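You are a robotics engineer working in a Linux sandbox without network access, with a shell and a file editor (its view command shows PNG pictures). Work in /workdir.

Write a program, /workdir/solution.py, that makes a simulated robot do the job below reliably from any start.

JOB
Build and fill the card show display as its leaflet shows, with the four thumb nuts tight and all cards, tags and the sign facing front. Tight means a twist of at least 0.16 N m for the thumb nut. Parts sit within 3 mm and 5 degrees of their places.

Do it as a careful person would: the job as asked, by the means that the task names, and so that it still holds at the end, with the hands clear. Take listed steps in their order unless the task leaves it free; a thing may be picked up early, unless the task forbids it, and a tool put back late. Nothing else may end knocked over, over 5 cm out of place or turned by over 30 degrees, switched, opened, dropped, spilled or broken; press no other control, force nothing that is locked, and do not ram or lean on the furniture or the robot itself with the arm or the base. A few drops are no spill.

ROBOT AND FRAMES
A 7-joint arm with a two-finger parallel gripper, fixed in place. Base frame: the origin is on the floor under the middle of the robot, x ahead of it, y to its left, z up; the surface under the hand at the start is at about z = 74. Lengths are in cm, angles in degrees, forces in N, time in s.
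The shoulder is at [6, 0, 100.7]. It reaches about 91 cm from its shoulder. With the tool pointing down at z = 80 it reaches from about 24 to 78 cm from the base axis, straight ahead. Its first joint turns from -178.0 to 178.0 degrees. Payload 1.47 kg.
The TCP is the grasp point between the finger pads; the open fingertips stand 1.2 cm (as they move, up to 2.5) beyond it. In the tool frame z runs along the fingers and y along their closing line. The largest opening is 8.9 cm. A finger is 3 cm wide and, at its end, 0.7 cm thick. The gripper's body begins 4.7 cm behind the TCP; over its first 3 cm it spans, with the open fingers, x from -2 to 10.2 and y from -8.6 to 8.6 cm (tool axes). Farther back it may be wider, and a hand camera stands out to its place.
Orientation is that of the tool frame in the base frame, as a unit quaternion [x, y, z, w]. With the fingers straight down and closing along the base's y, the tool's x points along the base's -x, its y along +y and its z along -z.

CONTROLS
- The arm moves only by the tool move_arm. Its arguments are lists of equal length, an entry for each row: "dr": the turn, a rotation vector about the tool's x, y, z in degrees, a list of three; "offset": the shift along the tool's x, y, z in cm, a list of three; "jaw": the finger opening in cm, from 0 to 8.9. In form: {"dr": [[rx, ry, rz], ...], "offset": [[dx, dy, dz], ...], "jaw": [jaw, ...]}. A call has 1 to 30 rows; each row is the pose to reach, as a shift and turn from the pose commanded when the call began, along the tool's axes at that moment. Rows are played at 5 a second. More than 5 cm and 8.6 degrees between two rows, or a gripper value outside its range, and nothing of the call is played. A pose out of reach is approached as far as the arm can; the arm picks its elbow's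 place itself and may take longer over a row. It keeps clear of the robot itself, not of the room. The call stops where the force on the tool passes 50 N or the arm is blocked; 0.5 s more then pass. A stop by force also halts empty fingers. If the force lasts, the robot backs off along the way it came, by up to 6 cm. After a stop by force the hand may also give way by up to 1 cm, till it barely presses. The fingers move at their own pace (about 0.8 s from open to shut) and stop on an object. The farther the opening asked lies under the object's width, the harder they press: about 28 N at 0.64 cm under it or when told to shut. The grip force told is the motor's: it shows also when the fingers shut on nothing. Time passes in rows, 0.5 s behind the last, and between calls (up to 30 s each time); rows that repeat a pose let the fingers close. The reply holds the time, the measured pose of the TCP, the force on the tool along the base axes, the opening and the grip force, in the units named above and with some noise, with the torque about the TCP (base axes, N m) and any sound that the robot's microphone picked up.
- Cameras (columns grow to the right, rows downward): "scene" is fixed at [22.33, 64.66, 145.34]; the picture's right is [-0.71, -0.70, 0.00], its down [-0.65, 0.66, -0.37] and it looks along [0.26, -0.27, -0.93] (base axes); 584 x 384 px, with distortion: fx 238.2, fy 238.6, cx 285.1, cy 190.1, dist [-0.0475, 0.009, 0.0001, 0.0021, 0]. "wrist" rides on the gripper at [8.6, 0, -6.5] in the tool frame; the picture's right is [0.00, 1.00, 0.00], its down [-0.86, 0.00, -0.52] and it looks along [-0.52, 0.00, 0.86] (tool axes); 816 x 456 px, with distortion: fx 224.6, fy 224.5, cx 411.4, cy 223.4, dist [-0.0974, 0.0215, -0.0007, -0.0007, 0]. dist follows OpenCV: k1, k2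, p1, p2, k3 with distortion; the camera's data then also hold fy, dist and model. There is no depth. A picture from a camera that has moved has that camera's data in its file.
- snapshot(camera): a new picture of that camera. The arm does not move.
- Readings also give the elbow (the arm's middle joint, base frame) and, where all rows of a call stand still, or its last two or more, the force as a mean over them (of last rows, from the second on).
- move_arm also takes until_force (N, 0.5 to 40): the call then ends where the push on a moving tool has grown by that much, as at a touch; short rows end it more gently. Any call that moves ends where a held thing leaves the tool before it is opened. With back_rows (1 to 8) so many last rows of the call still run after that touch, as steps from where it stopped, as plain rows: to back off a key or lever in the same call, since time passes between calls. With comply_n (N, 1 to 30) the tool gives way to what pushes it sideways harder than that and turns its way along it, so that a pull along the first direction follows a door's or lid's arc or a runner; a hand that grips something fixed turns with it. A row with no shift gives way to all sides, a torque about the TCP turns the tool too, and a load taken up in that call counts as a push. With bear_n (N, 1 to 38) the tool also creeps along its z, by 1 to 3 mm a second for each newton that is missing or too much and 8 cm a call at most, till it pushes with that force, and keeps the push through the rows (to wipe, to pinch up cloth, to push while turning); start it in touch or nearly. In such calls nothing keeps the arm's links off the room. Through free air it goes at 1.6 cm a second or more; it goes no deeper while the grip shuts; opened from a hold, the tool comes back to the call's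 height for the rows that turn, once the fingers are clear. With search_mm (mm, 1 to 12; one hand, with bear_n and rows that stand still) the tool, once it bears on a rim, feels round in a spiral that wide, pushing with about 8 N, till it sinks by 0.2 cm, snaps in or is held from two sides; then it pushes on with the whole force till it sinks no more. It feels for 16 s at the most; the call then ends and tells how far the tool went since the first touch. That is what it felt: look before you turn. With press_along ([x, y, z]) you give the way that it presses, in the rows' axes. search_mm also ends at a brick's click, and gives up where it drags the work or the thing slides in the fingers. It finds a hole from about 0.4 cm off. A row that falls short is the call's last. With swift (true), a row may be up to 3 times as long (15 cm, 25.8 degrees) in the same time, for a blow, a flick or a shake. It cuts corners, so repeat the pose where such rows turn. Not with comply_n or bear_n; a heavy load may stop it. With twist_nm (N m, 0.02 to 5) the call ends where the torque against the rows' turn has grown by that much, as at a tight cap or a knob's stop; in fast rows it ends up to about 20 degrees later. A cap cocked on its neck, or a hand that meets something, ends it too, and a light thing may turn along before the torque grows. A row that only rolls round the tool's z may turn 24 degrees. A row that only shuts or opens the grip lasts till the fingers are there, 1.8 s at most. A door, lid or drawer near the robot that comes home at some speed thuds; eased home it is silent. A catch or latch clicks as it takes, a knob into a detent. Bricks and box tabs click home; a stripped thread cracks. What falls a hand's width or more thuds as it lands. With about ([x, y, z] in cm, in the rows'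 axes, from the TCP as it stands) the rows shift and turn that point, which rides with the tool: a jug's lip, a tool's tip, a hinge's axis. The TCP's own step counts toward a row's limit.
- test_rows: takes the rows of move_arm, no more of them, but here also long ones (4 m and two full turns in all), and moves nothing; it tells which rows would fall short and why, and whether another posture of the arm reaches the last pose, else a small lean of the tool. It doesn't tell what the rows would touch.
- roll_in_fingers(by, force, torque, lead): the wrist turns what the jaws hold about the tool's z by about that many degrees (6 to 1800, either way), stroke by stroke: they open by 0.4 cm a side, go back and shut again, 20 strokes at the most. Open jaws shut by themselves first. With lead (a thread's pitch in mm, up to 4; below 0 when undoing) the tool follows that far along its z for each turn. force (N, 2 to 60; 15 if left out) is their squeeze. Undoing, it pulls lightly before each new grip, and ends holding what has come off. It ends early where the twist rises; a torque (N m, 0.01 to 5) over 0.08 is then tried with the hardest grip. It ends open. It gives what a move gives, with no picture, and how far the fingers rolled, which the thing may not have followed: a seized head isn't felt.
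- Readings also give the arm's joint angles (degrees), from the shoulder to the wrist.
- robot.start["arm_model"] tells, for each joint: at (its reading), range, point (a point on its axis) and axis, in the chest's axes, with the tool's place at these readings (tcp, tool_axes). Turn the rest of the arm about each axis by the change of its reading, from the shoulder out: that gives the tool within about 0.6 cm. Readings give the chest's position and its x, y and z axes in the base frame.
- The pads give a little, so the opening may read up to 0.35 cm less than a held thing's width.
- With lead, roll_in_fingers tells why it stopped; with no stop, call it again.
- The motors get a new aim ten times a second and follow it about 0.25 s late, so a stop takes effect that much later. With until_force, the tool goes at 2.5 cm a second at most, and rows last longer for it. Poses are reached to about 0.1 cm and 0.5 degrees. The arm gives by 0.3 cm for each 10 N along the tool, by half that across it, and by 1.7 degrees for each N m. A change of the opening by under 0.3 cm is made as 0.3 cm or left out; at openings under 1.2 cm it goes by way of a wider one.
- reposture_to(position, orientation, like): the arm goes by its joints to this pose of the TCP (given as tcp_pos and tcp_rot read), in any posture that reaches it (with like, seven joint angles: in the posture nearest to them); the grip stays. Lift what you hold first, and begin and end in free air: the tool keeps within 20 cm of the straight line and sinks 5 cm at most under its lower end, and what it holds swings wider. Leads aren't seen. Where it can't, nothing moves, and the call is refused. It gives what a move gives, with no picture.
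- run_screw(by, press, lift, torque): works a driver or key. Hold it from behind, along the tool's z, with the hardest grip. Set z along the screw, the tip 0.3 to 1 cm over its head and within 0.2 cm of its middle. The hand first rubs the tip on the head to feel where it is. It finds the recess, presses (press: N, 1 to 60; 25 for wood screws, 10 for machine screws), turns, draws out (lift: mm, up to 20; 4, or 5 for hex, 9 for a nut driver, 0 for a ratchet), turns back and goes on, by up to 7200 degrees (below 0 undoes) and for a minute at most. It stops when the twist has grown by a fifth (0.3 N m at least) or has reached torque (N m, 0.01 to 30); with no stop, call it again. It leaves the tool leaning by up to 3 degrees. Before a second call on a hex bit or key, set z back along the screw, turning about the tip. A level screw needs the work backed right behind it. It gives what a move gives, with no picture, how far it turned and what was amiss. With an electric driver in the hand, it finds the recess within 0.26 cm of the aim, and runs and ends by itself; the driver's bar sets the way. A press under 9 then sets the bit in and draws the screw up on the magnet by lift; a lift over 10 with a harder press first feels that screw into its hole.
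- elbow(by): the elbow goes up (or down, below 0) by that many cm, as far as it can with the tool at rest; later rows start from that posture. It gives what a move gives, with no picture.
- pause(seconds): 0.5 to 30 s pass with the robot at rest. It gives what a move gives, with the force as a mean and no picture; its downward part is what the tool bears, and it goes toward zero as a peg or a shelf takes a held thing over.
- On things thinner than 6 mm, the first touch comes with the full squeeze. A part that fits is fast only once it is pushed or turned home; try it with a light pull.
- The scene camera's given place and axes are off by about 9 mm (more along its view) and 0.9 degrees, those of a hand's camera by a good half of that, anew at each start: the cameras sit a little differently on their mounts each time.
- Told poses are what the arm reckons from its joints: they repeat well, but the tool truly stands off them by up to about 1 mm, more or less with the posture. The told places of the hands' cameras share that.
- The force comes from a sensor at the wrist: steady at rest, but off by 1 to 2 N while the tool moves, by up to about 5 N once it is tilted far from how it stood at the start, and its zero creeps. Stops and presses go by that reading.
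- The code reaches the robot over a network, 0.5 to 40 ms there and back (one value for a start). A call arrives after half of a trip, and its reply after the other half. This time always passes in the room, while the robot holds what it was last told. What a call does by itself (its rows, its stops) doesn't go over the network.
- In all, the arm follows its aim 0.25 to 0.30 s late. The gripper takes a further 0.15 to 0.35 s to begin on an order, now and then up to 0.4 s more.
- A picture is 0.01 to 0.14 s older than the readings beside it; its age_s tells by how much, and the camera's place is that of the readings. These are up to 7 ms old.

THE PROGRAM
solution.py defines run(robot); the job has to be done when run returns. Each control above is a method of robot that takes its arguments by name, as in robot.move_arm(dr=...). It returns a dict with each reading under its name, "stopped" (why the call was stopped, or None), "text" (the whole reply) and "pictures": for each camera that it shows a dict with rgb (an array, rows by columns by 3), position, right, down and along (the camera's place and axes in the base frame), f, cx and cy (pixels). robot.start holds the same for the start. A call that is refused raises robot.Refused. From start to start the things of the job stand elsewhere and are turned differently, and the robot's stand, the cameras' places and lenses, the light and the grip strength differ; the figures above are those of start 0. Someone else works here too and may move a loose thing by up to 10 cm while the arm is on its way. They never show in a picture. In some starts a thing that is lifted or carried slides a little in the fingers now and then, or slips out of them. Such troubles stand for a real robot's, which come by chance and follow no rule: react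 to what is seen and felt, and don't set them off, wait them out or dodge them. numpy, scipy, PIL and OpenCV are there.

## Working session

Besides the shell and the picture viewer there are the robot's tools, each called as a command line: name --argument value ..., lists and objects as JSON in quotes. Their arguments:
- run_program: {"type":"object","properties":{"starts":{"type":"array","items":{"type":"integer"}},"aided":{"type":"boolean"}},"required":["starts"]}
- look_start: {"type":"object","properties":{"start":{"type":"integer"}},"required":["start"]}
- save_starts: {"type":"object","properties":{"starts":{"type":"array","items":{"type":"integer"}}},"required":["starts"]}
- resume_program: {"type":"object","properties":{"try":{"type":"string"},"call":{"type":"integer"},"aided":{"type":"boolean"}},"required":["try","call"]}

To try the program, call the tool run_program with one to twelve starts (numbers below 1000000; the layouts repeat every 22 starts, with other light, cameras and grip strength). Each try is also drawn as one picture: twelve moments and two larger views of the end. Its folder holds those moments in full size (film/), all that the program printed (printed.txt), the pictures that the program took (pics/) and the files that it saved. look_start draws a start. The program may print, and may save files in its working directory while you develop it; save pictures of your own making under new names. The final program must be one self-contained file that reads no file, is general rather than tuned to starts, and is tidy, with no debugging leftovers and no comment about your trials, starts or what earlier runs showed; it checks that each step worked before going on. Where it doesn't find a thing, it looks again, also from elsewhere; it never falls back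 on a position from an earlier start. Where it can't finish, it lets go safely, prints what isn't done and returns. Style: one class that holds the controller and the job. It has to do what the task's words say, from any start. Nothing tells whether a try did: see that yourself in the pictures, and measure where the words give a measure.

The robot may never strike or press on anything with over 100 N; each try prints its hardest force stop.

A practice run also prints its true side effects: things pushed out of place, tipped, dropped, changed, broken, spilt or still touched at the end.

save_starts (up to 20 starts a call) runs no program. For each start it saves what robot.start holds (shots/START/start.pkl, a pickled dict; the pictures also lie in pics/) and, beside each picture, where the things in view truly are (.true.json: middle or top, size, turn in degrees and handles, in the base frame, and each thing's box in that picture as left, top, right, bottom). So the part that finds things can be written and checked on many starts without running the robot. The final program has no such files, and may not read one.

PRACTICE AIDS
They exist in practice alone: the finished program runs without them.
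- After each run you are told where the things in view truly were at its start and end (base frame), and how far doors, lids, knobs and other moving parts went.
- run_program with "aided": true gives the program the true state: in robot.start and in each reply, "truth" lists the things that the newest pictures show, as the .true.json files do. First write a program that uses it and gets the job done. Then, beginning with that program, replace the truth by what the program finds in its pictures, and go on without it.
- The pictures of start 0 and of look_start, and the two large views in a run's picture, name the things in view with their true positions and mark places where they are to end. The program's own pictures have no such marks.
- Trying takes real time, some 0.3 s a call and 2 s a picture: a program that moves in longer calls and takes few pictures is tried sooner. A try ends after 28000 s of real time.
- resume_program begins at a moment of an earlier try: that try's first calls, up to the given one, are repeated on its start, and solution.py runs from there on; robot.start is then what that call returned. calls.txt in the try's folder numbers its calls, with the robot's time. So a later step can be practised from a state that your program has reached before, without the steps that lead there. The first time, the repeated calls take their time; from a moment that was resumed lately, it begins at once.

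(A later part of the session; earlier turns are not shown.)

```bash
cd /workdir; cat src/65_detour.py src/70_job.py src/90_run.py; cat dev/build.sh dev/debug.py dev/r1.py dev/r4.py dev/rs.sh dev/lv.sh dev/lg.sh dev/sum.sh dev/cl.sh
```

```text
    # ------------------------------------------------------------------ detours
    # A part that no usual grasp takes to its seat is first set down elsewhere, turned as needed.

    def odd_grasps(self, part):
        """Ways to hold a part between any two opposite faces, at any angle."""
        low, high = np.array(CORES.get(part.kind, part.shape.boxes[0]))
        own, grasps = [(part.shape.boxes, np.eye(4))], []
        pad = np.stack(np.meshgrid(np.arange(-1.475, 1.5, 0.05), 0.0, np.arange(-2.975, 0.0, 0.05)), -1).reshape(-1, 3)
        for axis in GRIP_AXES[part.kind]:
            width, (closing, first, second) = (high - low)[axis], np.roll(np.eye(3), -axis, axis=0)
            ticks = [(a - 0.7, a + 0.06, b - 0.06, b + 0.7) if b - a < 1.6 else np.linspace(a + 0.3, b - 0.3, 7)
                     for a, b in zip(low, high)]
            ticks[axis] = [(low + high)[axis] / 2]
            opening = np.clip(width + 0.9, 1.8, OPEN)
            hands = [[(self.hand_boxes(gap), self.pose(z=-back))] for gap, back in ((width + 0.1, 0.0), (opening, 2.5))]
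            for angle, corner, side in itertools.product(np.radians(range(0, 360, 15)), itertools.product(*ticks),
                                                         (1.5, -1.5)):
                tips, ahead = np.eye(4), np.cos(angle) * first + np.sin(angle) * second
                tips[:3] = np.c_[np.cross(closing, ahead), closing, ahead, corner + side * np.cross(closing, ahead)]
                points = self.carry(tips, pad)
                touched = points[((points > low) & (points < high)).all(1)]
                if len(touched) < 16:
                    continue
                cost = 6.0 + 20.0 / np.sqrt(len(touched)) + 0.4 * norm(touched.mean(0) - self.weight_point(part))
                poses = [tips @ self.pose(z=-self.fingertip(width), yaw=yaw) for yaw in (0.0, 180.0)]
                grasps += [SimpleNamespace(cost=cost, pose=pose, width=width, opening=opening) for pose in poses
                           if all(self.gaps([pose], hand, own)[0] > 0.02 for hand in hands)]
        return grasps

    def stood(self, part, **turn):
        """The pose, so turned, in which a part stands over the origin."""
        pose = self.pose(**turn)
        points = self.carry(pose, part.shape.edges[:, :3])
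        return self.shifted(pose, -np.r_[(points.min(0) + points.max(0))[:2] / 2, points[:, 2].min()])

    def free_spots(self, tray, part):
        """The two places on a tray with the most room for a part."""
        grid = np.stack(np.meshgrid(np.arange(-12.5, 12.6, 0.5), np.arange(-15.5, 15.6, 0.5), TRAY_TOP), -1)[:, :, 0]
        bare = np.abs(self.heights(self.carry(tray.pose, grid), part) - self.table - TRAY_TOP) < 0.3
        room, spots = cv2.distanceTransform(bare.astype(np.uint8), cv2.DIST_L2, 5), []
        for _ in range(2):
            spots.append(grid.reshape(-1, 3)[room.argmax()])
            room[norm(grid - spots[-1], axis=2) < 7.0] = 0.0
        return spots

    def rests(self, part):
        """Where a part can be left: on which tray, in which pose there, and how deep in a slot."""
        rests = []
        slot_kinds = [(part.kind, 0.0)] + [("tag", 90.0), ("tag", -90.0)] * (part.kind == "sign")
        for (kind, pitch), yaw in itertools.product(slot_kinds, (0.0, 180.0)):
            tray, slots = self.free_slots(kind, part)
            rests += [SimpleNamespace(tray=tray, pose=slot @ self.stood(part, yaw=yaw, pitch=pitch),
                                      depth=HOLDER_DEPTH[kind]) for slot in slots]
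        rolls = {"nut": (0.0, 90.0), "rail": (0.0,)}.get(part.kind, (90.0, -90.0))
        for tray in map(self.named.get, STATIONS[1:]):
            for spot, roll, yaw in itertools.product(self.free_spots(tray, part), rolls, range(0, 360, 45)):
                pose = self.pose(*spot + 0.3 * (part.kind == "nut") * Z) @ self.stood(part, yaw=yaw, roll=roll)
                lifted = self.shifted(tray.pose @ pose, 0.7 * Z)
                if self.gaps([lifted], [(part.shape.boxes, np.eye(4))], self.world(part))[0] > 0.5:
                    rests.append(SimpleNamespace(tray=tray, pose=pose, depth=0.0))
        return rests

    def drags(self, part):
        """Where the shut fingers can drag a flat part that lies, and their pose on it."""
        if part.kind not in FLAT or abs(part.pose[2, 1]) < 0.8:
            return []
        middle, outline = self.weight_point(part), part.shape.edges[:, :3]
        point, yaw = self.carry(part.pose, middle), self.yaw_of(part.pose)
        level = self.pose(yaw=yaw, roll=np.copysign(90.0, part.pose[2, 1]))
        level = self.shifted(level, point - self.carry(level, middle))
        tools = [self.hand(point + SIZES[part.kind][1] / 2 * Z, yaw + heading, tilt) @ self.pose(z=-self.fingertip(0.0))
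                 for heading in range(0, 360, 90) for tilt in (0.0, 20.0)]
        strains = [self.strain(self.shifted(tool, 0.6 * Z), part, 0.0) + 5.0 * abs(tool[2, 0]) for tool in tools]
        drags = []
        for heading, length in itertools.product(range(0, 360, 45), (1.0, 1.5, 2.0, 2.5, 3.5)):
            shift = length * self.pose(yaw=yaw + heading)[:3, 0]
            ground = self.heights(self.carry(level, outline) + shift, part)
            drop = (ground.max() + SIZES[part.kind][1] / 2 - point[2]) * Z
            way = [self.shifted(level, share * shift + drop + 0.1 * Z) for share in np.linspace(0.0, 1.0, 8)]
            gaps = self.gaps(way, [(part.shape.boxes, np.eye(4))], self.world(part))
            if drop[2] < 0.1 and (ground > ground.max() - 0.05).mean() > 0.7 and np.diff(gaps).min() > -0.02:
                cost, best = min((strain + self.strain(self.shifted(tool, shift + drop + 0.6 * Z), part, 0.0), number)
                                 for number, (strain, tool) in enumerate(zip(strains, tools)))
                drags.append(SimpleNamespace(cost=25.0 + cost, pose=self.shifted(level, shift + drop),
                                             tool=tools[best], shift=shift))
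        return drags

    def drag(self, part, way):
        """Drags a lying part into the open with the shut fingers."""
        self.jaw = 0.0
        self.travel(self.shifted(way.tool, 3.0 * Z))
        if not self.slide(-4.0 * Z, 0.1, until_force=3.0):
            raise RuntimeError("it isn't felt where it is seen")
        self.slide(way.shift, 0.25, bear_n=3.5)
        self.log("  dragged", self.between(self.shifted(way.tool, way.shift), self.tool()), *self.fm())
        self.slide(3.0 * Z, 1.0)
        part.pose, self.lost = way.pose, part

    def lean_costs(self, tools):
        """A rough cost of many tool poses, from how they lean; infinite near the table."""
        lean, roll = self.lean(tools), np.degrees(np.abs(tools[..., 2, 1]))
        boxes = self.hand_boxes(OPEN)[[0, 1, -3, -1]]
        boxes[:2, :, 1] = 0.0
        upward = tools[..., 2, None, None, :3]
        lowest = tools[..., 2, 3] + (upward * boxes).min(-2).sum(-1).min(-1)
        return np.where((lean < 76.0) & (roll < 35.0) & (lowest > self.table), (lean / 30.0) ** 2 + (roll / 12.0) ** 2, np.inf)

    def has_room(self, part, pose, grasp):
        """Whether the open hand gets to a part at some pose, and away again."""
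        tools = [self.shifted(pose @ grasp.pose, 0.08 * Z) @ self.pose(z=-back) for back in (0.0, 3.0, 7.0)]
        return (self.clearance(tools, grasp.opening, but=[part]) > (0.1, 0.3, 0.3)).all()

    def detour_strain(self, part, pose, grasp):
        if not self.has_room(part, pose, grasp):
            return np.inf
        return self.strain(self.shifted(pose @ grasp.pose, 0.08 * Z), part, grasp.opening, grasp.width)

    @staticmethod
    def cheapest_chain(costs, fees, finish):
        """Pairs of place and grasp, taking and leaving in turn, from a start to a rest with a finish.

        The first rows of costs are the rests, one for each finish; the others are the starts.
        """
        rests, arrivals, value = len(finish), [], finish
        for _ in range(3):
            arrivals.append(costs[:rests] + value[:, None])
            departures = (costs + arrivals[-1].min(0) + fees).min(1)
            value = np.minimum(finish, departures[:rests])
        place, chain = rests + departures[rests:].argmin(), []
        for arrival in arrivals[::-1] if np.isfinite(departures[place]) else ():
            onward = costs[place] + arrival.min(0) + fees
            if chain and finish[place] <= onward.min():
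                break
            chain += [(place, onward.argmin()), (arrival[:, onward.argmin()].argmin(), onward.argmin())]
            place = chain[-1][0]
        return chain

    def plan_detour(self, part, seats):
        """The start, first grasp and first rest (None for a seat) of the cheapest chain to a seat.

        Strains are worked out only for the chain that looks best, till one holds up.
        """
        grasps, rests = self.grasps(part.kind) + self.odd_grasps(part), self.rests(part)
        starts = [SimpleNamespace(cost=0.0, pose=pose, tool=None) for pose in self.twins(part.kind, part.pose)[::3]]
        starts += self.drags(part)
        poses = [rest.tray.pose @ rest.pose for rest in rests]
        finish = np.array([self.best_grasp(part, seats, pose)[0] for pose in poses] + [0.0] * len(seats))
        poses = np.array(poses + seats + [start.pose for start in starts])
        costs = self.lean_costs(poses[:, None] @ np.array([grasp.pose for grasp in grasps])) + 2.0
        costs[len(rests):len(finish)] += [15.0 if grasp.width == SIZES[part.kind][1] else np.inf for grasp in grasps]
        costs[len(finish):] += [[start.cost] for start in starts]
        fees = np.array([grasp.cost for grasp in grasps]) + 10.0 + self.dice.random(len(grasps))
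        checked, letdowns = set(), np.zeros(len(poses))
        while len(finish) and (chain := self.cheapest_chain(costs, fees, finish)):
            if checked.issuperset(chain):
                self.log("  plan", len(checked), *["%d:%.1f+%.0f w%.1f l%d" % (p, costs[p, g], fees[g], grasps[g].width, np.degrees(np.arcsin((poses[p] @ grasps[g].pose)[2, 0]))) for p, g in chain], finish[chain[-1][0]])
                (start, grasp), (rest, _) = chain[:2]
                return starts[start - len(finish)], grasps[grasp], rests[rest] if rest < len(rests) else None
            for place, grasp in set(chain) - checked:
                checked.add((place, grasp))
                costs[place, grasp] += self.detour_strain(part, poses[place], grasps[grasp]) - 2.0
                letdowns[place] += np.isinf(costs[place, grasp])
                if np.isinf(costs[place, grasp]) and letdowns[place] == 20:
                    costs[place] = [cost if np.isfinite(cost) and self.has_room(part, poses[place], other) else np.inf
                                    for cost, other in zip(costs[place], grasps)]
        raise RuntimeError("it can't be grasped where it is")

    def put(self, rest):
        """Sets the held part down on a rest; where it has come to lie is then to be seen."""
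        part = self.held
        seat = self.hover(lambda: rest.tray.pose @ rest.pose, rest.tray, rest.depth)
        if rest.depth:
            self.slot_in(seat, rest.depth)
        elif not self.slide(-5.0 * Z, 0.1, until_force=3.0):
            raise RuntimeError("the tray isn't felt")
        part.pose = self.tool() @ self.grip
        self.release(part, self.width)
        self.travel(self.vantage(self.carry(part.pose, self.weight_point(part)), 26.0))
        self.lost = part

    # ------------------------------------------------------------------ the job

    def take_as_placed(self, part, step):
        self.named[step[0]], part.name, part.carrier, part.pose = part, step[0], self.named[step[2]], self.seat(step)
        part.loose = part.kind in FLAT + ("nut",)

    def place(self, step):
        part, kind = self.held, step[1]
        seat = self.hover(lambda: self.seat(step), self.named[step[2]], ENTRY[kind])
        if kind == "nut":
            self.start_nut(seat)
        elif kind != "rail":
            self.slot_in(seat, ENTRY[kind])
        elif not self.tap_in(seat, ENTRY[kind], TAPS[:25], HOME[kind]):
            raise RuntimeError("it doesn't go onto its studs")
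        self.take_as_placed(part, step)
        if kind in FLAT:
            foot = self.between(part.pose, self.tool() @ self.grip)[1]
            part.pose = part.pose @ self.pose(y=np.clip(0.0, foot - PLAY / 2, foot + PLAY / 2))
        self.release(part, self.width)

    def fetch(self, step):
        """Picks a step's part up, for its seat or else for a detour."""
        name, kind = step[:2]
        if np.abs(self.now["joint angles"])[[2, 4]].max() > 60.0:
            self.unwind(self.bearing(self.tool()))
        seats = [] if kind == "nut" else self.twins(kind, self.seat(step))
        parts = [t for t in self.things if t.kind == kind and t.name in (None, name)]
        if not parts:
            self.lost = self.add_thing(self.new_thing(kind, self.named["kit tray"].pose))
            return
        part = min(parts, key=lambda t: self.best_grasp(t, seats)[0])
        grasp, self.detour = self.best_grasp(part, seats)[1], None
        if grasp is None:
            start, grasp, self.detour = self.plan_detour(part, seats)
            if start.tool is not None:
                return self.drag(part, start)
            part.pose = start.pose
        self.pick(part, grasp)

    def attempt(self, step):
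        """Takes a step on from wherever it stands."""
        for _ in range(20):
            if self.lost is not None:
                self.find_lost(step)
            elif step[0] in self.named:
                part = self.named[step[0]]
                if part.kind == "nut" and part.loose:
                    self.tighten(part)
                return self.inspect(part)
            elif self.held is None:
                self.fetch(step)
            elif self.detour is None:
                self.place(step)
            else:
                self.put(self.detour)
        raise RuntimeError("it doesn't come to stand right")

    def back_off(self):
        """Frees the hand after something went wrong."""
        if self.held is None and self.lost is None:
            self.set_jaw(min(OPEN, self.opening() + 1.2 * (self.jaw == 0.0)))
        self.move(self.within_reach(self.shifted(self.tool(), 4.0 * Z)), 1.0)

    def do(self, step):
        self.log("STEP", step[0])
        for tries_left in range(7, -1, -1):
            try:
                return self.attempt(step)
            except RuntimeError as trouble:
                self.log("RETRY", trouble, self.trouble())
                if not tries_left:
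                    raise RuntimeError(f"at the {step[0]}, {trouble}") from trouble
                self.back_off()

    def let_go(self):
        """Sets down what the hand holds: on the handiest rest, or else right where it is."""
        part = self.held
        grasp = SimpleNamespace(pose=inv(self.grip), width=self.width, opening=min(OPEN, self.width + 1.0))
        rests = sorted(self.rests(part), key=lambda rest: self.detour_strain(part, rest.tray.pose @ rest.pose, grasp))
        for rest in rests[:2]:
            with contextlib.suppress(RuntimeError):
                if self.held is not None:
                    self.put(rest)
        if self.held is not None:
            self.slide((self.table - self.aim[2, 3]) * Z, 0.3, until_force=3.0)
            self.release(part, self.width)

    def run(self):
        """Takes the leaflet's steps, looks the filled display over once more and stands clear."""
        try:
            self.explore()
            for step in STEPS + tuple(step for step in STEPS if step[1] in FLAT):
                self.do(step)
        except RuntimeError as trouble:
            print(f"Stopped: {trouble}.")
        undone = [name for name, *_ in STEPS if name not in self.named or self.named[name].loose]
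        print(f"Not done: {', '.join(undone)}." if undone else "The display is built and filled.")
        with contextlib.suppress(RuntimeError):
            if self.held is not None:
                self.let_go()
        with contextlib.suppress(RuntimeError):
            self.unwind(25.0)


def run(robot):
    DisplayBuilder(robot).run()
#!/bin/bash
# usage: build.sh [extra dev file]
cd /workdir; cat src/*.py > dev/main.py
if [ -n "$1" ]; then cat dev/main.py dev/debug.py "$@" > solution.py; else grep -v '^ *self\.log(' dev/main.py > solution.py; fi
python3 -c "import ast;ast.parse(open('solution.py').read())"


import pickle, time, os, sys, traceback
class Dbg(DisplayBuilder):
    nview=0
    def log(s,*a):
        with open('log.txt','a') as f: print('[%.0f]'%s.now['clock'],*[np.array2string(x,precision=2,suppress_small=True,max_line_width=250) if isinstance(x,np.ndarray) else (round(float(x),3) if isinstance(x,(float,np.floating)) else x) for x in a],file=f)
    ncall=0
    def call(s,control,**a):
        try: r=super().call(control,**a)
        except RuntimeError as e:
            with open('rec.pkl','ab') as f: pickle.dump((control,a,str(e)),f)
            raise
        s.ncall+=1
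        with open('rec.pkl','ab') as f:
            if s.ncall==1: pickle.dump(dict(s.robot.start),f)
            pickle.dump((control,a,dict(r,held=s.held and (s.held.kind,s.held.name,s.grip),jaw=s.jaw,mount_error=s.mount_error,table=s.table,world=s.snapshot_world() if control=='snapshot' else None)),f)
        with open('calls.log','a') as f:
            print(s.ncall,control,sys._getframe(2).f_code.co_name,{k:(v if k not in('dr','offset','jaw') else (len(v),np.round(v[-1],2).tolist())) for k,v in a.items()},'|',' ; '.join(l for l in r['text'].split('\n') if not l.startswith(('chest','elbow','joints allow'))),file=f)
        return r
    def save(s,tag):
        d={k:v for k,v in s.__dict__.items() if k not in('robot','now','view')}
        pickle.dump(d,open('state_%s.pkl'%tag,'wb')); s.log('SAVED',tag,'call',s.ncall)
    @classmethod
    def resume(cls,robot,path):
        s=cls.__new__(cls); s.__dict__.update(pickle.load(open(path,'rb'))); s.robot=robot; s.now=robot.start; s.ncall=0; s.patch(); s.view=s.make_view(pickle.load(open('/workdir/'+path.split('/workdir/')[-1].rsplit('/',1)[0]+'/rec.pkl','rb'))['pictures']['wrist']); return s
    def patch(s):
        s.shapes=s.make_shapes()
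        for t in s.things: t.shape=s.shapes[t.kind]
        for k,v in dict(dice=np.random.default_rng(1),width=0.0,detour=None,unreached=[]).items(): s.__dict__.setdefault(k,v)
    toss=None
    def pick(s,part,grasp):
        super().pick(part,grasp)
        if s.toss is None or s.detour is not None: return
        (lift,*a),s.toss=s.toss,None
        s.slide(lift*Z,1.5); s.move(s.aim@s.twists(a))
        part.pose=s.tool()@s.grip; s.held=None; s.lost=part; s.jaw=s.width+1.5
        s.rows(np.array([[0,0,-1.5*i,0,0,0] for i in (0,0,0,1,2,3)],float))
        raise RuntimeError('TOSSED')
    def put(s,rest):
        super().put(rest); s.nt+=1; s.save('put%d'%s.nt)
    def find_lost(s,step):
        super().find_lost(step); s.nt+=1; s.save('found%d'%s.nt)
    def true(s,word,near=None):
        L=[t for t in s.now.get('truth') or [] if word in t['name']]
        if not L: return None
        near=s.tool()[:3,3] if near is None else near
        return min(L,key=lambda t:norm(np.array(t['centre'])-near))
    WORD={'side':'stepped','rail':'rail','nut':'nut','card':'card slab','tag':'tag','sign':'sign'}
    def chk(s,part=None):
        pose=s.tool()@s.grip if part is None else part.pose; part=part or s.held
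        c=s.carry(pose,np.array([0,0,part.shape.boxes[:,1,2].max()/2])); t=s.true(s.WORD[part.kind],c)
        if not t: return 'T:-'
        d=(np.array(t['centre'])-[0,0,TABLE-s.table]-c)@pose[:3,:3]
        return 'T:%.1f %.1f %.1f tilt %d%s'%(*d,t['tilt'],' !!' if norm(d)>.4 or t['tilt']>2 else '')
    def snapshot_world(s):
        ix=lambda c: None if c is None else [i for i,t in enumerate(s.things) if t is c][0]
        return [(t.kind,t.name,t.pose,ix(t.carrier),t is s.held,t is s.lost) for t in s.things]
    nt=0
    def trouble(s):
        s.nt+=1; s.save('retry%d'%s.nt); return [(t['name'],t['centre'],t['yaw'],t['tilt']) for t in s.now.get('truth') or [] if t['tilt']>8 and 'rail' not in t['name']]
    def fm(s): return np.array(s.now.get('mean force',s.now['wrist_force'])),np.array(s.now['moment'])
    def tilts(s):
        T={}
        for c in ('scene','wrist'):
            for t in s.robot.snapshot(camera=c).get('truth') or []: T[t['name'][:3]]=t['tilt']
            s.ncall+=1
            with open('rec.pkl','ab') as f: pickle.dump(('x',{},'-'),f)
            with open('calls.log','a') as f: print(s.ncall,'tilts',file=f)
        return ' '.join('%s%d'%kv for kv in T.items() if kv[1])
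def run(robot):
    b=Dbg(robot)
    try:
        b.explore(); b.save('explored')
        for st in STEPS: b.do(st); b.save(st[0].replace(' ','_'))
        b.log('TILTS',b.tilts())
        for st in STEPS[8:]: b.do(st)
        b.unwind(25.0); b.look(); b.log('END',b.tilts())
    except Exception: b.log('FAIL',traceback.format_exc()); print(traceback.format_exc()[-100:])
import re
def run(robot):
    b=Dbg(robot); m=re.search(r'start(\d+)',os.getcwd()); b.seed=n=int(m[1]) if m else int(abs(robot.start['tcp_pos'][0])*100)
    sg=(-1)**(n//4); T={}
    if n%4==0: T={n//4%2:(.3,0,.8*sg,0,-4*sg,0,0), 6:(2,0,0,0,0,40,0)}
    if n%4==1: T={3:(1.5,0,0,0,0,45,0),4:(4,0,0,0,20,35,0),5:(2,0,1,0,15,0,8), 12+n//4%6:(.3,0,.8*sg,0,-3*sg,0,0)}
    if n%4==2: T={14+n//4%4:(.5,0,.9*sg,0,-2*sg,0,3)}
    if n%4==3: T={1-n//4%2:(.8,0,.7*sg,0,3*sg,0,4), 7:(3,0,0,0,0,35,0), 12+n//4%2:(1,0,.8*sg,0,2*sg,0,0)}
    b.log('SEED',n,T)
    try:
        b.explore(); b.save('explored')
        for i,st in enumerate(STEPS): b.toss=T.get(i); b.do(st); b.save(st[0].replace(' ','_'))
        b.log('TILTS',b.tilts())
        for st in STEPS[8:]: b.do(st)
        b.log('END',b.tilts(),[t.name for t in b.things if t.loose]); exp(b)
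    except Exception: b.log('FAIL',traceback.format_exc()); print(traceback.format_exc()[-100:])
#!/bin/bash
# rs.sh run tag "python body" : builds a resume program and prints the call to resume at
cd /workdir
n=$(grep "SAVED $2 call" runs/$1/log.txt | awk '{print $NF}'); off=$(( $(grep -c '^ *[0-9]' runs/$1/calls.txt) - $(wc -l < runs/$1/calls.log) ))
cat > dev/r2.py <<F
def run(robot):
    b=Dbg.resume(robot,'/workdir/runs/$1/state_$2.pkl')
    def go(i,toss=None): b.toss=toss; b.do(STEPS[i]); b.save(STEPS[i][0].replace(' ','_'))
    try:
        $3
    except Exception: b.log('FAIL',traceback.format_exc()); print(traceback.format_exc()[-200:])
F
dev/build.sh dev/r2.py; echo "resume $1 at $((n+off))"; grep "SAVED $2 call" runs/$1/log.txt; grep "^ *$((n+off))\b" runs/$1/calls.txt | cut -c1-60
#!/bin/bash
# lv.sh run [pattern] : short log
/workdir/dev/lg.sh $1 "${2:-STEP}" "$3" | grep -v -e align -e SAVED -e ' held ' -e nudge -e ' felt ' -e ' update ' -e '^$' | sed -e 's/^\[\([0-9]*\)\]/\1/' -e 's/\(gripped [^ ]*\) \[[^]]*\] \[[^]]*\] \[[^]]*\]/\1/' -e 's/\(lifted [^ ]*\) \[[^]]*\] \[[^]]*\]/\1/' -e 's/\(home \[[^]]*\]\).*/\1/' | cut -c1-${W:-150}
#!/bin/bash
# lg.sh run pattern [end pattern]
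sed -n "/$2/,/${3:-ZZZZ}/p" /workdir/runs/$1/log.txt | grep -v -e '^ ' | sed -e 's/  */ /g;s/\[ /[/g;s/ \]/]/g;s/stopped in row.*//;s/\([ [-]\)0\./\1./g' | cut -c1-200
#!/bin/bash
# sum.sh prefix : the troubles of each run
cd /workdir; for d in runs/$1*; do echo "== ${d#runs/} taps: $(awk '/STEP/{if(n)printf "%d ",n; n=0} / tap /{n++} END{print n}' $d/log.txt)"; grep -e STEP -e RETRY -e FAIL -e SEARCH -e fallen -e squared -e ' search ' -e END -e TILTS -e Error $d/log.txt | awk '/STEP/{s=$0; sub(/.*STEP /,"",s); next} {print s": "$0}' | sed -e 's/Traceback.*//;s/  */ /g;s/\[ /[/g;s/ \]/]/g;s/\([ [-]\)0\./\1./g' | cut -c1-170 | head -${2:-12}; done
#!/bin/bash
# cl.sh run from to
sed -n "$2,$3p" /workdir/runs/$1/calls.log | grep -v -e ' pause ' -e ' snapshot ' | sed -e 's/tcp_rot[^;]*;//' -e 's/joint angles[^;]*//' -e "s/'offset'/o/;s/'dr'/r/;s/'jaw'/j/;s/move_arm //;s/wrist_force/F/;s/moment/M/;s/gripper_width/w/;s/finger_force/ff/;s/tcp_pos/p/;s/clock/t/" | cut -c1-${4:-420}
```

```bash
cd /workdir; cat dev/off.py dev/ed.py; dev/lg.sh 028_start121 "STEP left side" | grep -v ' tap ' | head -80
```

```text
import sys,pickle,json,time; sys.path.insert(0,'/workdir/dev')
import os; os.system('cat /workdir/src/*.py > /tmp/m$$; mv /tmp/m$$ /workdir/dev/main.py')
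from main import *
np.set_printoptions(precision=2,suppress=True,linewidth=200)
class Fake:
    class Refused(Exception): pass
    def __init__(s,st): s.start=st
MOUNT=np.eye(4); MOUNT[:3,:3]=np.array([[0,1,0],[-.856,0,-.517],[-.517,0,.856]]).T; MOUNT[:3,3]=[8.625,0,-6.455]
def mk(s): return DisplayBuilder(Fake(pickle.load(open(f'/workdir/shots/{s%22}/start.pkl','rb'))))
def vw(b,path):
    v=b.make_view(pickle.load(open(path,'rb'))['pictures']['wrist']); v.tool=v.told@inv(MOUNT); return v
def truth(s):
    th={}
    for c in ('scene','wrist'):
        for t in json.load(open(f'/workdir/shots/{s%22}/pics/000_{c}.true.json'))['things']: th[(t['name'],tuple(t['centre']))]=t
    return list(th.values())
def draw(b,view,things,size=(800,450),crop=None):
    U=[];G=[]
    for t in things:
        P,uv,n,br=b.seen_edges(t,view)
        if len(P):
            o,c=b.nearest_edges(view,uv,n,br,1.5); U.append(uv); G.append((abs(o)<.8)&(c>view.faint))
    U=np.vstack(U+[np.zeros((0,2))]);G=np.hstack(G+[[]])
    lo,hi=(np.maximum(U.min(0)-12,0),np.minimum(U.max(0)+12,[816,456])) if len(U) and crop is None else (np.array([0,0]),np.array([816,456])) if crop in (None,'all') else (np.array(crop[:2]),np.array(crop[2:]))
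    k=min(size[0]/(hi[0]-lo[0]),size[1]/(hi[1]-lo[1]))
    im=cv2.warpAffine(np.clip(view.image[...,::-1],0,255).astype(np.uint8),np.array([[k,0,-k*lo[0]],[0,k,-k*lo[1]]],float),size,flags=cv2.INTER_CUBIC)
    for a,g in zip(U,G): cv2.circle(im,tuple(np.round((a-lo)*k).astype(int)),1,(0,255,0) if g else (0,0,255),-1)
    return im
def sheet(ims,cols=2,name='a'):
    ims=list(ims)
    while len(ims)%cols: ims.append(ims[0]*0)
    cv2.imwrite(f'/workdir/view/{name}.png',np.vstack([np.hstack(ims[i:i+cols]) for i in range(0,len(ims),cols)]))

DisplayBuilder.log=lambda s,*a: print(*[np.round(x,2) if isinstance(x,(np.ndarray,float)) else x for x in a])
def records(run):
    R=[]
    with open(f'/workdir/runs/{run}/rec.pkl','rb') as f:
        while True:
            try: R.append(pickle.load(f))
            except EOFError: return R
def load(run):
    """builder and views (by call number)"""
    R=records(run); b=DisplayBuilder(Fake(R[0])); V={}
    for i,(c,a,r) in enumerate(R[1:],1):
        if isinstance(r,str): continue
        if 'tcp_pos' in r: b.now=r
        if c=='snapshot' and 'wrist' in r['pictures']: V[i]=b.make_view(r['pictures']['wrist']); V[i].truth=r.get('truth')
    return b,V
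def raw(v,size=(800,447)): return cv2.resize(np.clip(v.image[...,::-1],0,255).astype(np.uint8),size)
def tr(run,name,lo=0,hi=9999):
    last=None
    for i,x in enumerate(records(run)[1:],1):
        r=x[2]
        if lo<=i<=hi and not isinstance(r,str) and r.get('truth'):
            t=[(t['centre'],t['yaw'],t['tilt']) for t in r['truth'] if name in t['name']]
            if t!=last: print(i,x[0],r.get('clock'),r.get('tcp_pos'),t)
            last=t
def state(run,tag):
    import re
    n=int(re.search(r'SAVED %s call (\d+)'%tag,open(f'/workdir/runs/{run}/log.txt').read()).group(1))
    b=DisplayBuilder.__new__(DisplayBuilder); b.__dict__.update(pickle.load(open(f'/workdir/runs/{run}/state_{tag}.pkl','rb')))
    with open(f'/workdir/runs/{run}/rec.pkl','rb') as f:
        for i in range(n+1):
            r=pickle.load(f)
            if i and not isinstance(r[2],str) and 'tcp_pos' in r[2]: b.now=r[2]
    b.robot=Fake(None); b.chk=lambda *a:''; return b
def setworld(b,r):
    W=r['world']; b.things=[b.new_thing(w[0],w[2],w[1]) for w in W]; b.named={t.name:t for t in b.things if t.name}; b.held=b.lost=None
    for t,w in zip(b.things,W):
        t.carrier=None if w[3] is None else b.things[w[3]]
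        if w[4]: b.held=t; b.grip=r['held'][2]
        if w[5]: b.lost=t
    b.mount_error=r['mount_error']; b.table=r['table']
def snaps(run):
    R=records(run); b=DisplayBuilder(Fake(R[0])); b.chk=lambda *a:''
    for i,(c,a,r) in enumerate(R[1:],1):
        if isinstance(r,str): continue
        if 'tcp_pos' in r: b.now=r
        if c=='snapshot':
            setworld(b,r); v=b.make_view(r['pictures']['wrist']); v.truth=r.get('truth'); v.n=i; v.r=r; yield b,v
def sub(p,*pairs):
    p='/workdir/src/'+p if '/' not in p else p
    s=open(p).read()
    for a,b in zip(pairs[::2],pairs[1::2]):
        assert a in s,(p,a)
        s=s.replace(a,b)
    open(p,'w').write(s)
def cut(p,start,end,new):
    p='/workdir/src/'+p if '/' not in p else p
    s=open(p).read(); a=s.index(start); b=s.index(end,a+1) if end else len(s)
    open(p,'w').write(s[:a]+new+s[b:])
[77] STEP left side
[77] pick None [2.7 -. 6.89] [. . 1.] 1.2 2.8
[83] align kit tray .71 .753 [-.01 -.15 -.13 -.02 .01 .01]
[89] gripped 1.2 [.19 -.05 .08] [. -.04 .01] [.04 -.01 -.01 -.01 .14 .09] [-6.7 34.2 -30.9 101.2 22. 50.6 -51.4]
[92] lifted 1.2 [.2 -.2 -.6] [.02 . .] T:0.2 -.1 .1 tilt 0
[97] align plinth .955 .964 [-.01 -.03 -.03 -.05 . .01]
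[100] held T:0.2 -.1 .1 tilt 0
[100] align plinth .85 .929 [.02 .02 -.02 -.07 -.06 .06]
[110] rim -.054 T:0.2 -.1 .1 tilt 0
[110] felt T:0.2 -.1 .0 tilt 0
[118] rim .627 T:0.2 -.2 -1.7 tilt 2 !!
[128] swung -.25 [.64 .81 .81]
[128] felt T:0.2 -.1 -.9 tilt 6 !!
[139] home [.34 .05 .03 .17 -.41 -.2] [.4 .2 .1] [-.03 .02 .]
[148] align plinth .563 .271 [. .04 -.04 -.04 .21 .51]
[148] stance left side .673 .032 T:0.6 -.1 1.4 tilt 0 !!
[148] SAVED left_side call 78
[148] STEP right side
[148] pick None [2.7 -. 6.89] [. . 1.] 1.2 2.8
[154] align kit tray .833 .845 [.02 .16 -.06 . . -.05]
[160] gripped 1.2 [.35 -.32 .22] [.03 .09 .] [.03 -.03 -. -.11 -.12 -.07] [-2.4 18.2 -41.7 126.6 18.3 41.1 -60.8]
[163] lifted 1.2 [.3 -.2 -.8] [.02 .02 .] T:-.1 -.1 .1 tilt 0
[167] align plinth .681 .369 [-.66 .03 .06 .06 -.02 .24]
[170] held T:0.0 -.1 .1 tilt 0
[170] align plinth .695 .419 [-.01 .01 .02 -.06 .04 -.05]
[180] rim -.056 T:0.0 -.1 .1 tilt 0
[180] felt T:0.0 -.1 -.0 tilt 0
[191] home [.01 -.06 . -.04 .16 -.21] [.1 -.1 .2] [.03 .03 .]
[199] align plinth .709 .563 [.01 .01 .02 .32 .07 -.02]
[199] stance right side .793 -.002 T:0.1 -.2 -.0 tilt 0
[199] SAVED right_side call 107
[199] STEP lower rail
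[199] pick None [. . 2.93] [. -.01 1.] 2.8 4.4
[204] update rail .967 1.0 [.05 .11 .07 2.16 .02 -.05]
[209] gripped 2.79 [.05 -.02 .42] [.01 -.03 .02] [-.03 -.01 -.01 -.15 .08 .11] [-21.8 37.3 -35. 105.6 29.1 47.4 -81.1]
[211] lifted 2.79 [.3 . -1.] [-.02 .04 .] T:-.1 -.1 .1 tilt 0
[218] align plinth .728 .362 [.06 -.08 -.03 .15 .05 -.06]
[220] held T:0.1 -.0 -.4 tilt 0 !!
[220] watch .884 1.0 [-.02 -.06 -.41 .05 .03 -.12] T:0.1 -.0 -.4 tilt 0 !!
[220] align plinth .933 .69 [-.04 .04 -.01 .02 -.04 .06]
[238] home [.13 .01 3.03 -.03 .03 .25] [.3 -.4 .5] [-.14 .03 .03]
[265] home [.02 -.08 3.02 -.11 .44 -.07] [.3 -.5 .3] [.07 .05 .]
[273] home [.08 .1 2.95 .14 .35 -.07] [.2 -.5 .1] [.1 .06 -.03]
[281] home [.11 -.07 2.92 .22 .43 .09] [.3 -.7 .4] [.03 .03 .03]
[295] home [-.01 -.11 3.04 .29 .03 .17] [.8 -1.1 .] [-.01 .07 .03]
[306] home [.25 .02 2.68 .23 1.08 -.07] [1. -.8 -.5] [.17 .06 .04]
[323] home [.25 .08 2.7 .15 .84 -.24] [.3 -.8 .4] [.15 .07 -.01]
[325] SAVED retry1 call 185
[325] RETRY it doesn't go onto its studs []
[329] align plinth .785 .507 [-.13 -.03 -. .06 -.11 -.13]
[332] held T:0.1 .1 .1 tilt 7 !!
[332] watch .899 1.0 [-.15 . .09 -. 7.63 .01] T:0.1 .1 .1 tilt 7 !!
[332] align plinth .953 .767 [.01 . . .01 -.04 .02]
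[349] home [.14 .01 3.04 .29 .35 -.01] [.3 -.7 .3] [.07 .04 .01]
[410] home [.23 -.04 2.92 -.03 .52 -.03] [.3 -.8 .2] [.14 .07 .]
[428] home [.23 .08 2.88 -.02 .69 -.03] [-.2 -.3 .1] [.11 .07 -.11]
[438] home [.24 -.06 2.87 -.12 .44 .13] [.4 -1.1 .] [.08 .03 .]
[472] home [.08 -.2 2.93 -.03 .2 -.03] [.4 -.5 .1] [. .03 .04]
[481] home [.15 .19 2.83 -.01 .36 -.35] [-.1 -.6 -.1] [.09 .06 -.02]
[492] home [.18 -.12 2.77 -.18 .53 -.2] [.4 -.8 .1] [.17 .06 .02]
[499] home [-.08 .23 3.04 .23 -.37 -.5] [.2 -.4 -.5] [.01 .06 -.05]
[509] home [-.05 -.17 3.01 .22 -.05 -.17] [.5 -.7 -.1] [-.03 .04 .04]
[519] home [.26 .06 2.5 .16 1.17 -.18] [.8 -.4 -1.] [.14 .01 .05]
[521] SAVED retry2 call 320
[521] RETRY it doesn't go onto its studs []
[531] align plinth .073 .066 [-.3 -.11 -.01 . -. -.75]
[531] SEARCH plinth
[544] station plinth [.13 .12 .11 .1 .1]
[564] station plinth []
[564] SAVED retry3 call 342
[564] RETRY the plinth can't be found [('stepped side', [62.6, 8.7, 74.6], 63.0, 90), ('stepped side', [54.5, 20.9, 76.1], -85.0, 74)]
[576] align plinth .067 .081 [-.63 .13 .01 .02 -.01 -1.46]
[576] SEARCH plinth
[590] station plinth [.13 .12 .11 .1 .1]
[610] station plinth []
[610] SAVED retry4 call 364
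[610] RETRY the plinth can't be found [('stepped side', [62.6, 8.7, 74.6], 63.0, 90), ('stepped side', [54.5, 20.9, 76.1], -85.0, 74)]
[622] align plinth .063 .092 [-.07 -.13 .02 -.01 .01 -.44]
[622] SEARCH plinth
[635] station plinth [.12 .12 .11 .11 .1]
```

```bash
cd /workdir; dev/lg.sh 028_start121 "STEP left side" "STEP right side" ; head -22 runs/028_start121/log.txt | cut -c1-200; dev/cl.sh 028_start121 44 76 330
```

```text
[77] STEP left side
[77] pick None [2.7 -. 6.89] [. . 1.] 1.2 2.8
[83] align kit tray .71 .753 [-.01 -.15 -.13 -.02 .01 .01]
[89] gripped 1.2 [.19 -.05 .08] [. -.04 .01] [.04 -.01 -.01 -.01 .14 .09] [-6.7 34.2 -30.9 101.2 22. 50.6 -51.4]
[92] lifted 1.2 [.2 -.2 -.6] [.02 . .] T:0.2 -.1 .1 tilt 0
[97] align plinth .955 .964 [-.01 -.03 -.03 -.05 . .01]
[100] held T:0.2 -.1 .1 tilt 0
[100] align plinth .85 .929 [.02 .02 -.02 -.07 -.06 .06]
[110] rim -.054 T:0.2 -.1 .1 tilt 0
[110] felt T:0.2 -.1 .0 tilt 0
[113] tap [. .] .299
[118] rim .627 T:0.2 -.2 -1.7 tilt 2 !!
[128] swung -.25 [.64 .81 .81]
[128] felt T:0.2 -.1 -.9 tilt 6 !!
[136] tap [. .] -.261
[139] home [.34 .05 .03 .17 -.41 -.2] [.4 .2 .1] [-.03 .02 .]
[148] align plinth .563 .271 [. .04 -.04 -.04 .21 .51]
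[148] stance left side .673 .032 T:0.6 -.1 1.4 tilt 0 !!
[148] SAVED left_side call 78
[148] STEP right side
[0] SEED 121 {3: (1.5, 0, 0, 0, 0, 45, 0), 4: (4, 0, 0, 0, 20, 35, 0), 5: (2, 0, 1, 0, 15, 0, 8), 12: (0.3, 0, 0.8, 0, -3, 0, 0)}
[19] station plinth [0.92 0.5  0.44 0.35 0.27]
[19] station card tray [0.64 0.55 0.54 0.51 0.5 ]
[19] station kit tray [0.75 0.4  0.33 0.26 0.25]
[19] leaflet 0.421 [ -2.54  23.99   0.2  -28.66   2.65 -11.79]
[49] calibrate [0.99 0.99 0.99 0.98 0.9 ] [-0.28 -0.41  1.4   0.08  0.14  0.05] [44.08 -3.09 73.92]
[63]   align card tray 0.757 0.8 [-0.16  0.26 -0.04 -0.07  0.04 -0.09]
[63] colours ['blue card', 'orange card', 'green card', 'red card', 'purple card', 'yellow card']
[63] colours ['teal tag', 'white tag', 'pink tag']
[77]   align kit tray 0.767 0.778 [-0.08  0.42 -0.12 -0.05  0.01  0.1 ]
[77] loose rail [0.94 0.93 0.93 0.93 0.9  0.66 0.62 0.59 0.42 0.38 0.38 0.3 ]
[77] rail 0.935 [ 4.16  0.01  0.92 -0.31 -0.43 90.  ] [ 45.04 -38.35  74.71]
[77] rail 0.932 [ 9.56 -5.91  0.94 -0.59 -0.61 95.01] [ 39.53 -44.17  74.74]
[77] loose nut [0.87 0.86 0.85 0.84 0.78 0.7  0.65 0.65 0.58 0.55 0.38 0.3 ]
[77] nut 0.867 [ -8.48 -10.     1.     0.03  -0.05  85.79] [ 34.13 -26.48  74.8 ]
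[77] nut 0.865 [-8.48  3.03  1.    0.03 -0.05 85.79] [ 47.12 -25.53  74.79]
[77] nut 0.846 [-8.48  9.53  1.02  0.03 -0.05 85.79] [ 53.6  -25.05  74.81]
[77] nut 0.783 [-7.01 -4.09  1.    0.03 -0.04 85.79] [ 40.13 -27.51  74.8 ]
[77] SAVED explored call 36
[77] STEP left side
[77] pick None [ 2.7  -0.    6.89] [0. 0. 1.] 1.2 2.8
[83]   align kit tray 0.71 0.753 [-0.01 -0.15 -0.13 -0.02  0.01  0.01]
44 follow {o: (21, [-0.51, -41.58, -7.42]), r: (21, [-0.13, 0.3, 2.22]), j: (21, 0.0)} | t: 96.2 ; p: [50.62, 9.98, 91.07] ;  F: [0.2, 0.0, -0.3] ; M: [-0.01, 0.01, 0.01] ; w: 1.2 ; ff: 28.0 ; 
47 follow {o: (5, [-0.05, 0.01, 5.55]), r: (5, [0.04, -0.15, -0.02]), j: (5, 0.0)} | t: 98.8 ; p: [50.58, 9.95, 85.51] ;  F: [0.0, -0.2, -0.5] ; M: [0.03, -0.03, 0.0] ; w: 1.2 ; ff: 27.5 ; 
50 follow {o: (2, [0.0, -0.79, 0.01]), r: (2, [-0.1, -0.11, -0.07]), j: (2, 0.0)} | t: 100.9 ; p: [50.59, 10.73, 85.49] ;  F: [0.1, -0.2, -0.5] ; M: [0.03, -0.01, 0.0] ; w: 1.2 ; ff: 27.7 ; 
51 follow {o: (30, [-0.01, 0.0, 2.36]), r: (30, [0.0, 0.0, -0.0]), j: (30, 0.0), 'until_force': 3.0} | t: 107.4 ; p: [50.56, 10.79, 83.12] ;  F: [0.4, -0.2, -0.6] ; M: [0.03, 0.03, 0.0] ; w: 1.2 ; ff: 28.1 ; 
52 follow {o: (13, [-0.01, 0.02, 0.94]), r: (13, [-0.04, -0.04, -0.02]), j: (13, 0.0), 'until_force': 3.0} | t: 109.2 ; p: [50.69, 10.7, 82.93] ;  F: [0.0, -0.2, 0.7] ; M: [0.03, -0.05, 0.0] ; w: 1.2 ; ff: 27.7 ; ; stopped in row 7: the force on the tool changed by as much as was asked; the commanded pose now lies on the row's l
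53 follow {o: (2, [-0.0, 0.0, -0.5]), r: (2, [-0.0, -0.0, 0.0]), j: (2, 0.0)} | t: 110.2 ; p: [50.59, 10.73, 83.42] ;  F: [0.2, -0.1, -0.4] ; M: [0.01, 0.0, 0.0] ; w: 1.2 ; ff: 28.4 ; 
54 follow {o: (2, [-0.12, 0.77, 0.15]), r: (2, [0.29, 0.07, -0.09]), j: (2, 0.0)} | t: 111.1 ; p: [50.53, 9.94, 83.31] ;  F: [0.3, -0.2, 0.3] ; M: [0.02, 0.04, -0.01] ; w: 1.2 ; ff: 6.8 ; 
55 follow {o: (20, [-0.0, 0.0, 0.9]), r: (20, [0.0, 0.0, -0.0]), j: (20, 0.0), 'until_force': 4.5} | t: 112.9 ; p: [50.54, 9.95, 83.24] ;  F: [0.1, -0.2, 0.7] ; M: [0.02, 0.04, 0.0] ; w: 1.2 ; ff: 27.9 ; ; stopped in row 6: the force on the tool changed by as much as was asked; the commanded pose now lies on the row's line, as f
56 follow {o: (3, [0.0, -0.0, -0.3]), r: (3, [0.0, 0.0, 0.0]), j: (3, 0.0), 'comply_n': 2.0} | t: 114.0 ; p: [50.54, 9.94, 83.52] ;  F: [0.3, -0.3, -0.6] ; M: [0.05, 0.02, -0.01] ; w: 1.2 ; ff: 28.5 ; 
57 follow {o: (2, [0.02, -0.79, -0.39]), r: (2, [-0.17, -0.28, -0.09]), j: (2, 0.0)} | t: 115.0 ; p: [50.52, 10.51, 83.92] ;  F: [0.3, -4.8, -0.6] ; M: [-0.3, -0.03, 0.19] ; w: 1.23 ; ff: 27.9 ; 
58 follow {o: (24, [-0.0, -0.01, 1.8]), r: (24, [-0.0, 0.0, -0.0]), j: (24, 0.0), 'until_force': 3.0} | t: 116.9 ; p: [50.5, 10.57, 83.56] ;  F: [0.1, -2.8, -0.2] ; M: [-0.18, -0.02, 0.06] ; w: 1.2 ; ff: 27.9 ; ; stopped in row 7: the force on the tool changed by as much as was asked; the commanded pose now lies on the row's lin
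59 follow {o: (2, [-0.0, 0.01, -0.5]), r: (2, [0.0, -0.0, 0.0]), j: (2, 0.0)} | t: 117.8 ; p: [50.49, 10.61, 84.01] ;  F: [0.4, -3.0, -1.3] ; M: [-0.2, -0.02, 0.07] ; w: 1.2 ; ff: 27.8 ; 
60 follow {o: (2, [0.74, -0.15, -0.36]), r: (2, [0.63, -5.77, 0.15]), j: (2, 0.0)} | t: 118.8 ; p: [51.27, 10.74, 84.4] ;  F: [0.1, -4.4, 0.0] ; M: [-0.3, -0.03, 0.07] ; w: 1.2 ; ff: 28.2 ; 
61 follow {o: (30, [0.24, -0.0, 2.37]), r: (30, [0.0, -0.0, -0.0]), j: (30, 0.0), 'until_force': 3.0} | t: 121.2 ; p: [51.25, 10.73, 83.87] ;  F: [-0.5, -2.8, -0.9] ; M: [-0.23, 0.04, 0.05] ; w: 1.2 ; ff: 28.2 ; ; stopped in row 9: the force on the tool changed by as much as was asked; the commanded pose now lies on the row's li
62 follow {o: (5, [-0.17, 0.0, -1.69]), r: (5, [0.0, 0.0, 0.0]), j: (5, 0.0)} | t: 122.7 ; p: [51.26, 10.95, 85.65] ;  F: [0.5, -0.1, -0.7] ; M: [0.01, 0.04, 0.0] ; w: 1.2 ; ff: 28.5 ; 
63 follow {o: (3, [-1.38, 0.04, 0.78]), r: (3, [-0.18, 11.95, 0.09]), j: (3, 0.0)} | t: 123.8 ; p: [49.87, 10.74, 85.2] ;  F: [1.0, -2.8, 3.8] ; M: [-0.2, 0.26, 0.16] ; w: 1.2 ; ff: 27.6 ; 
64 follow {o: (30, [-0.25, -0.0, 2.37]), r: (30, [-0.0, -0.0, 0.0]), j: (30, 0.0), 'until_force': 3.0} | t: 126.2 ; p: [49.82, 10.69, 84.46] ;  F: [-0.1, -1.8, 0.1] ; M: [-0.14, -0.07, 0.09] ; w: 1.2 ; ff: 27.9 ; ; stopped in row 9: the force on the tool changed by as much as was asked; the commanded pose now lies on the row's l
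65 follow {o: (5, [0.18, -0.0, -1.69]), r: (5, [0.0, 0.0, -0.0]), j: (5, 0.0)} | t: 127.8 ; p: [49.81, 10.78, 86.16] ;  F: [0.1, -0.1, -0.6] ; M: [0.02, -0.01, 0.0] ; w: 1.2 ; ff: 27.6 ; 
66 follow {o: (3, [0.59, 0.8, 2.21]), r: (3, [-0.15, -6.15, -0.17]), j: (3, 0.0)} | t: 128.9 ; p: [50.87, 10.22, 84.65] ;  F: [-1.6, 1.0, 9.3] ; M: [0.07, -0.04, 0.02] ; w: 1.2 ; ff: 28.2 ; 
67 follow {o: (2, [-0.22, 0.27, 0.62]), r: (2, [-0.62, -0.77, -0.09]), j: (2, 0.0)} | t: 129.8 ; p: [50.92, 10.17, 84.66] ;  F: [-2.7, 2.5, 19.4] ; M: [0.19, -0.14, 0.04] ; w: 1.2 ; ff: 28.2 ; 
68 follow {o: (2, [-0.27, 0.22, 0.64]), r: (2, [-0.4, -0.53, 0.14]), j: (2, 0.0)} | t: 130.8 ; p: [50.86, 10.05, 84.61] ;  F: [-3.2, 4.3, 28.5] ; M: [0.31, -0.07, 0.1] ; w: 1.2 ; ff: 27.2 ; 
69 follow {o: (2, [-0.21, 0.09, 0.59]), r: (2, [-0.17, -0.53, 0.26]), j: (2, 0.0)} | t: 131.7 ; p: [50.85, 9.98, 84.21] ;  F: [1.0, 4.3, 30.8] ; M: [0.26, 0.03, 0.07] ; w: 1.2 ; ff: 28.3 ; 
70 follow {o: (19, [-0.0, 0.01, 0.9]), r: (19, [-0.0, -0.0, 0.0]), j: (19, 0.0), 'until_force': 4.5} | t: 136.1 ; p: [50.88, 10.03, 83.43] ;  F: [-0.6, 5.1, 32.3] ; M: [0.26, 0.0, 0.04] ; w: 1.2 ; ff: 27.7 ; 
71 follow {o: (18, [-0.0, 0.01, 1.64]), r: (18, [-0.0, -0.0, 0.0]), j: (18, 0.0), 'until_force': 6.5, 'comply_n': 2.0} | t: 139.4 ; p: [50.95, 9.98, 82.32] ;  F: [0.4, 0.2, 0.1] ; M: [-0.03, 0.02, 0.0] ; w: 1.2 ; ff: 27.8 ; ; stopped in row 14: the force on the tool changed by as much as was asked; the commanded pose now lies on
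72 set_jaw {o: (2, [0.0, 0.0, 0.0]), r: (2, [0.0, 0.0, 0.0]), j: (2, 1.5)} | t: 140.8 ; p: [50.98, 9.97, 82.28] ;  F: [0.5, 0.0, 0.5] ; mean force: [0.24, -0.08, 0.49] ; M: [-0.01, 0.03, 0.0] ; w: 1.52 ; ff: 0.0 ; 
74 set_jaw {o: (2, [0.0, 0.0, 0.0]), r: (2, [0.0, 0.0, 0.0]), j: (2, 2.2)} | t: 143.2 ; p: [50.97, 9.97, 82.28] ;  F: [0.1, -0.1, 0.2] ; mean force: [0.2, -0.07, 0.37] ; M: [0.01, 0.01, 0.0] ; w: 2.2 ; ff: 0.0 ; 
75 follow {o: (8, [0.0, 0.0, -7.0]), r: (8, [-0.0, -0.0, 0.0]), j: (8, 2.2)} | t: 145.3 ; p: [50.96, 9.97, 89.23] ;  F: [0.1, -0.2, 0.3] ; M: [0.02, 0.0, 0.0] ; w: 2.2 ; ff: 0.1 ; 
76 follow {o: (5, [-3.1, 0.01, -1.72]), r: (5, [-0.17, -0.3, -0.2]), j: (5, 2.2)} | t: 147.0 ; p: [47.86, 9.81, 90.97] ;  F: [0.2, -0.1, 0.3] ; M: [0.0, 0.01, 0.0] ; w: 2.2 ; ff: 0.1 ; 
```

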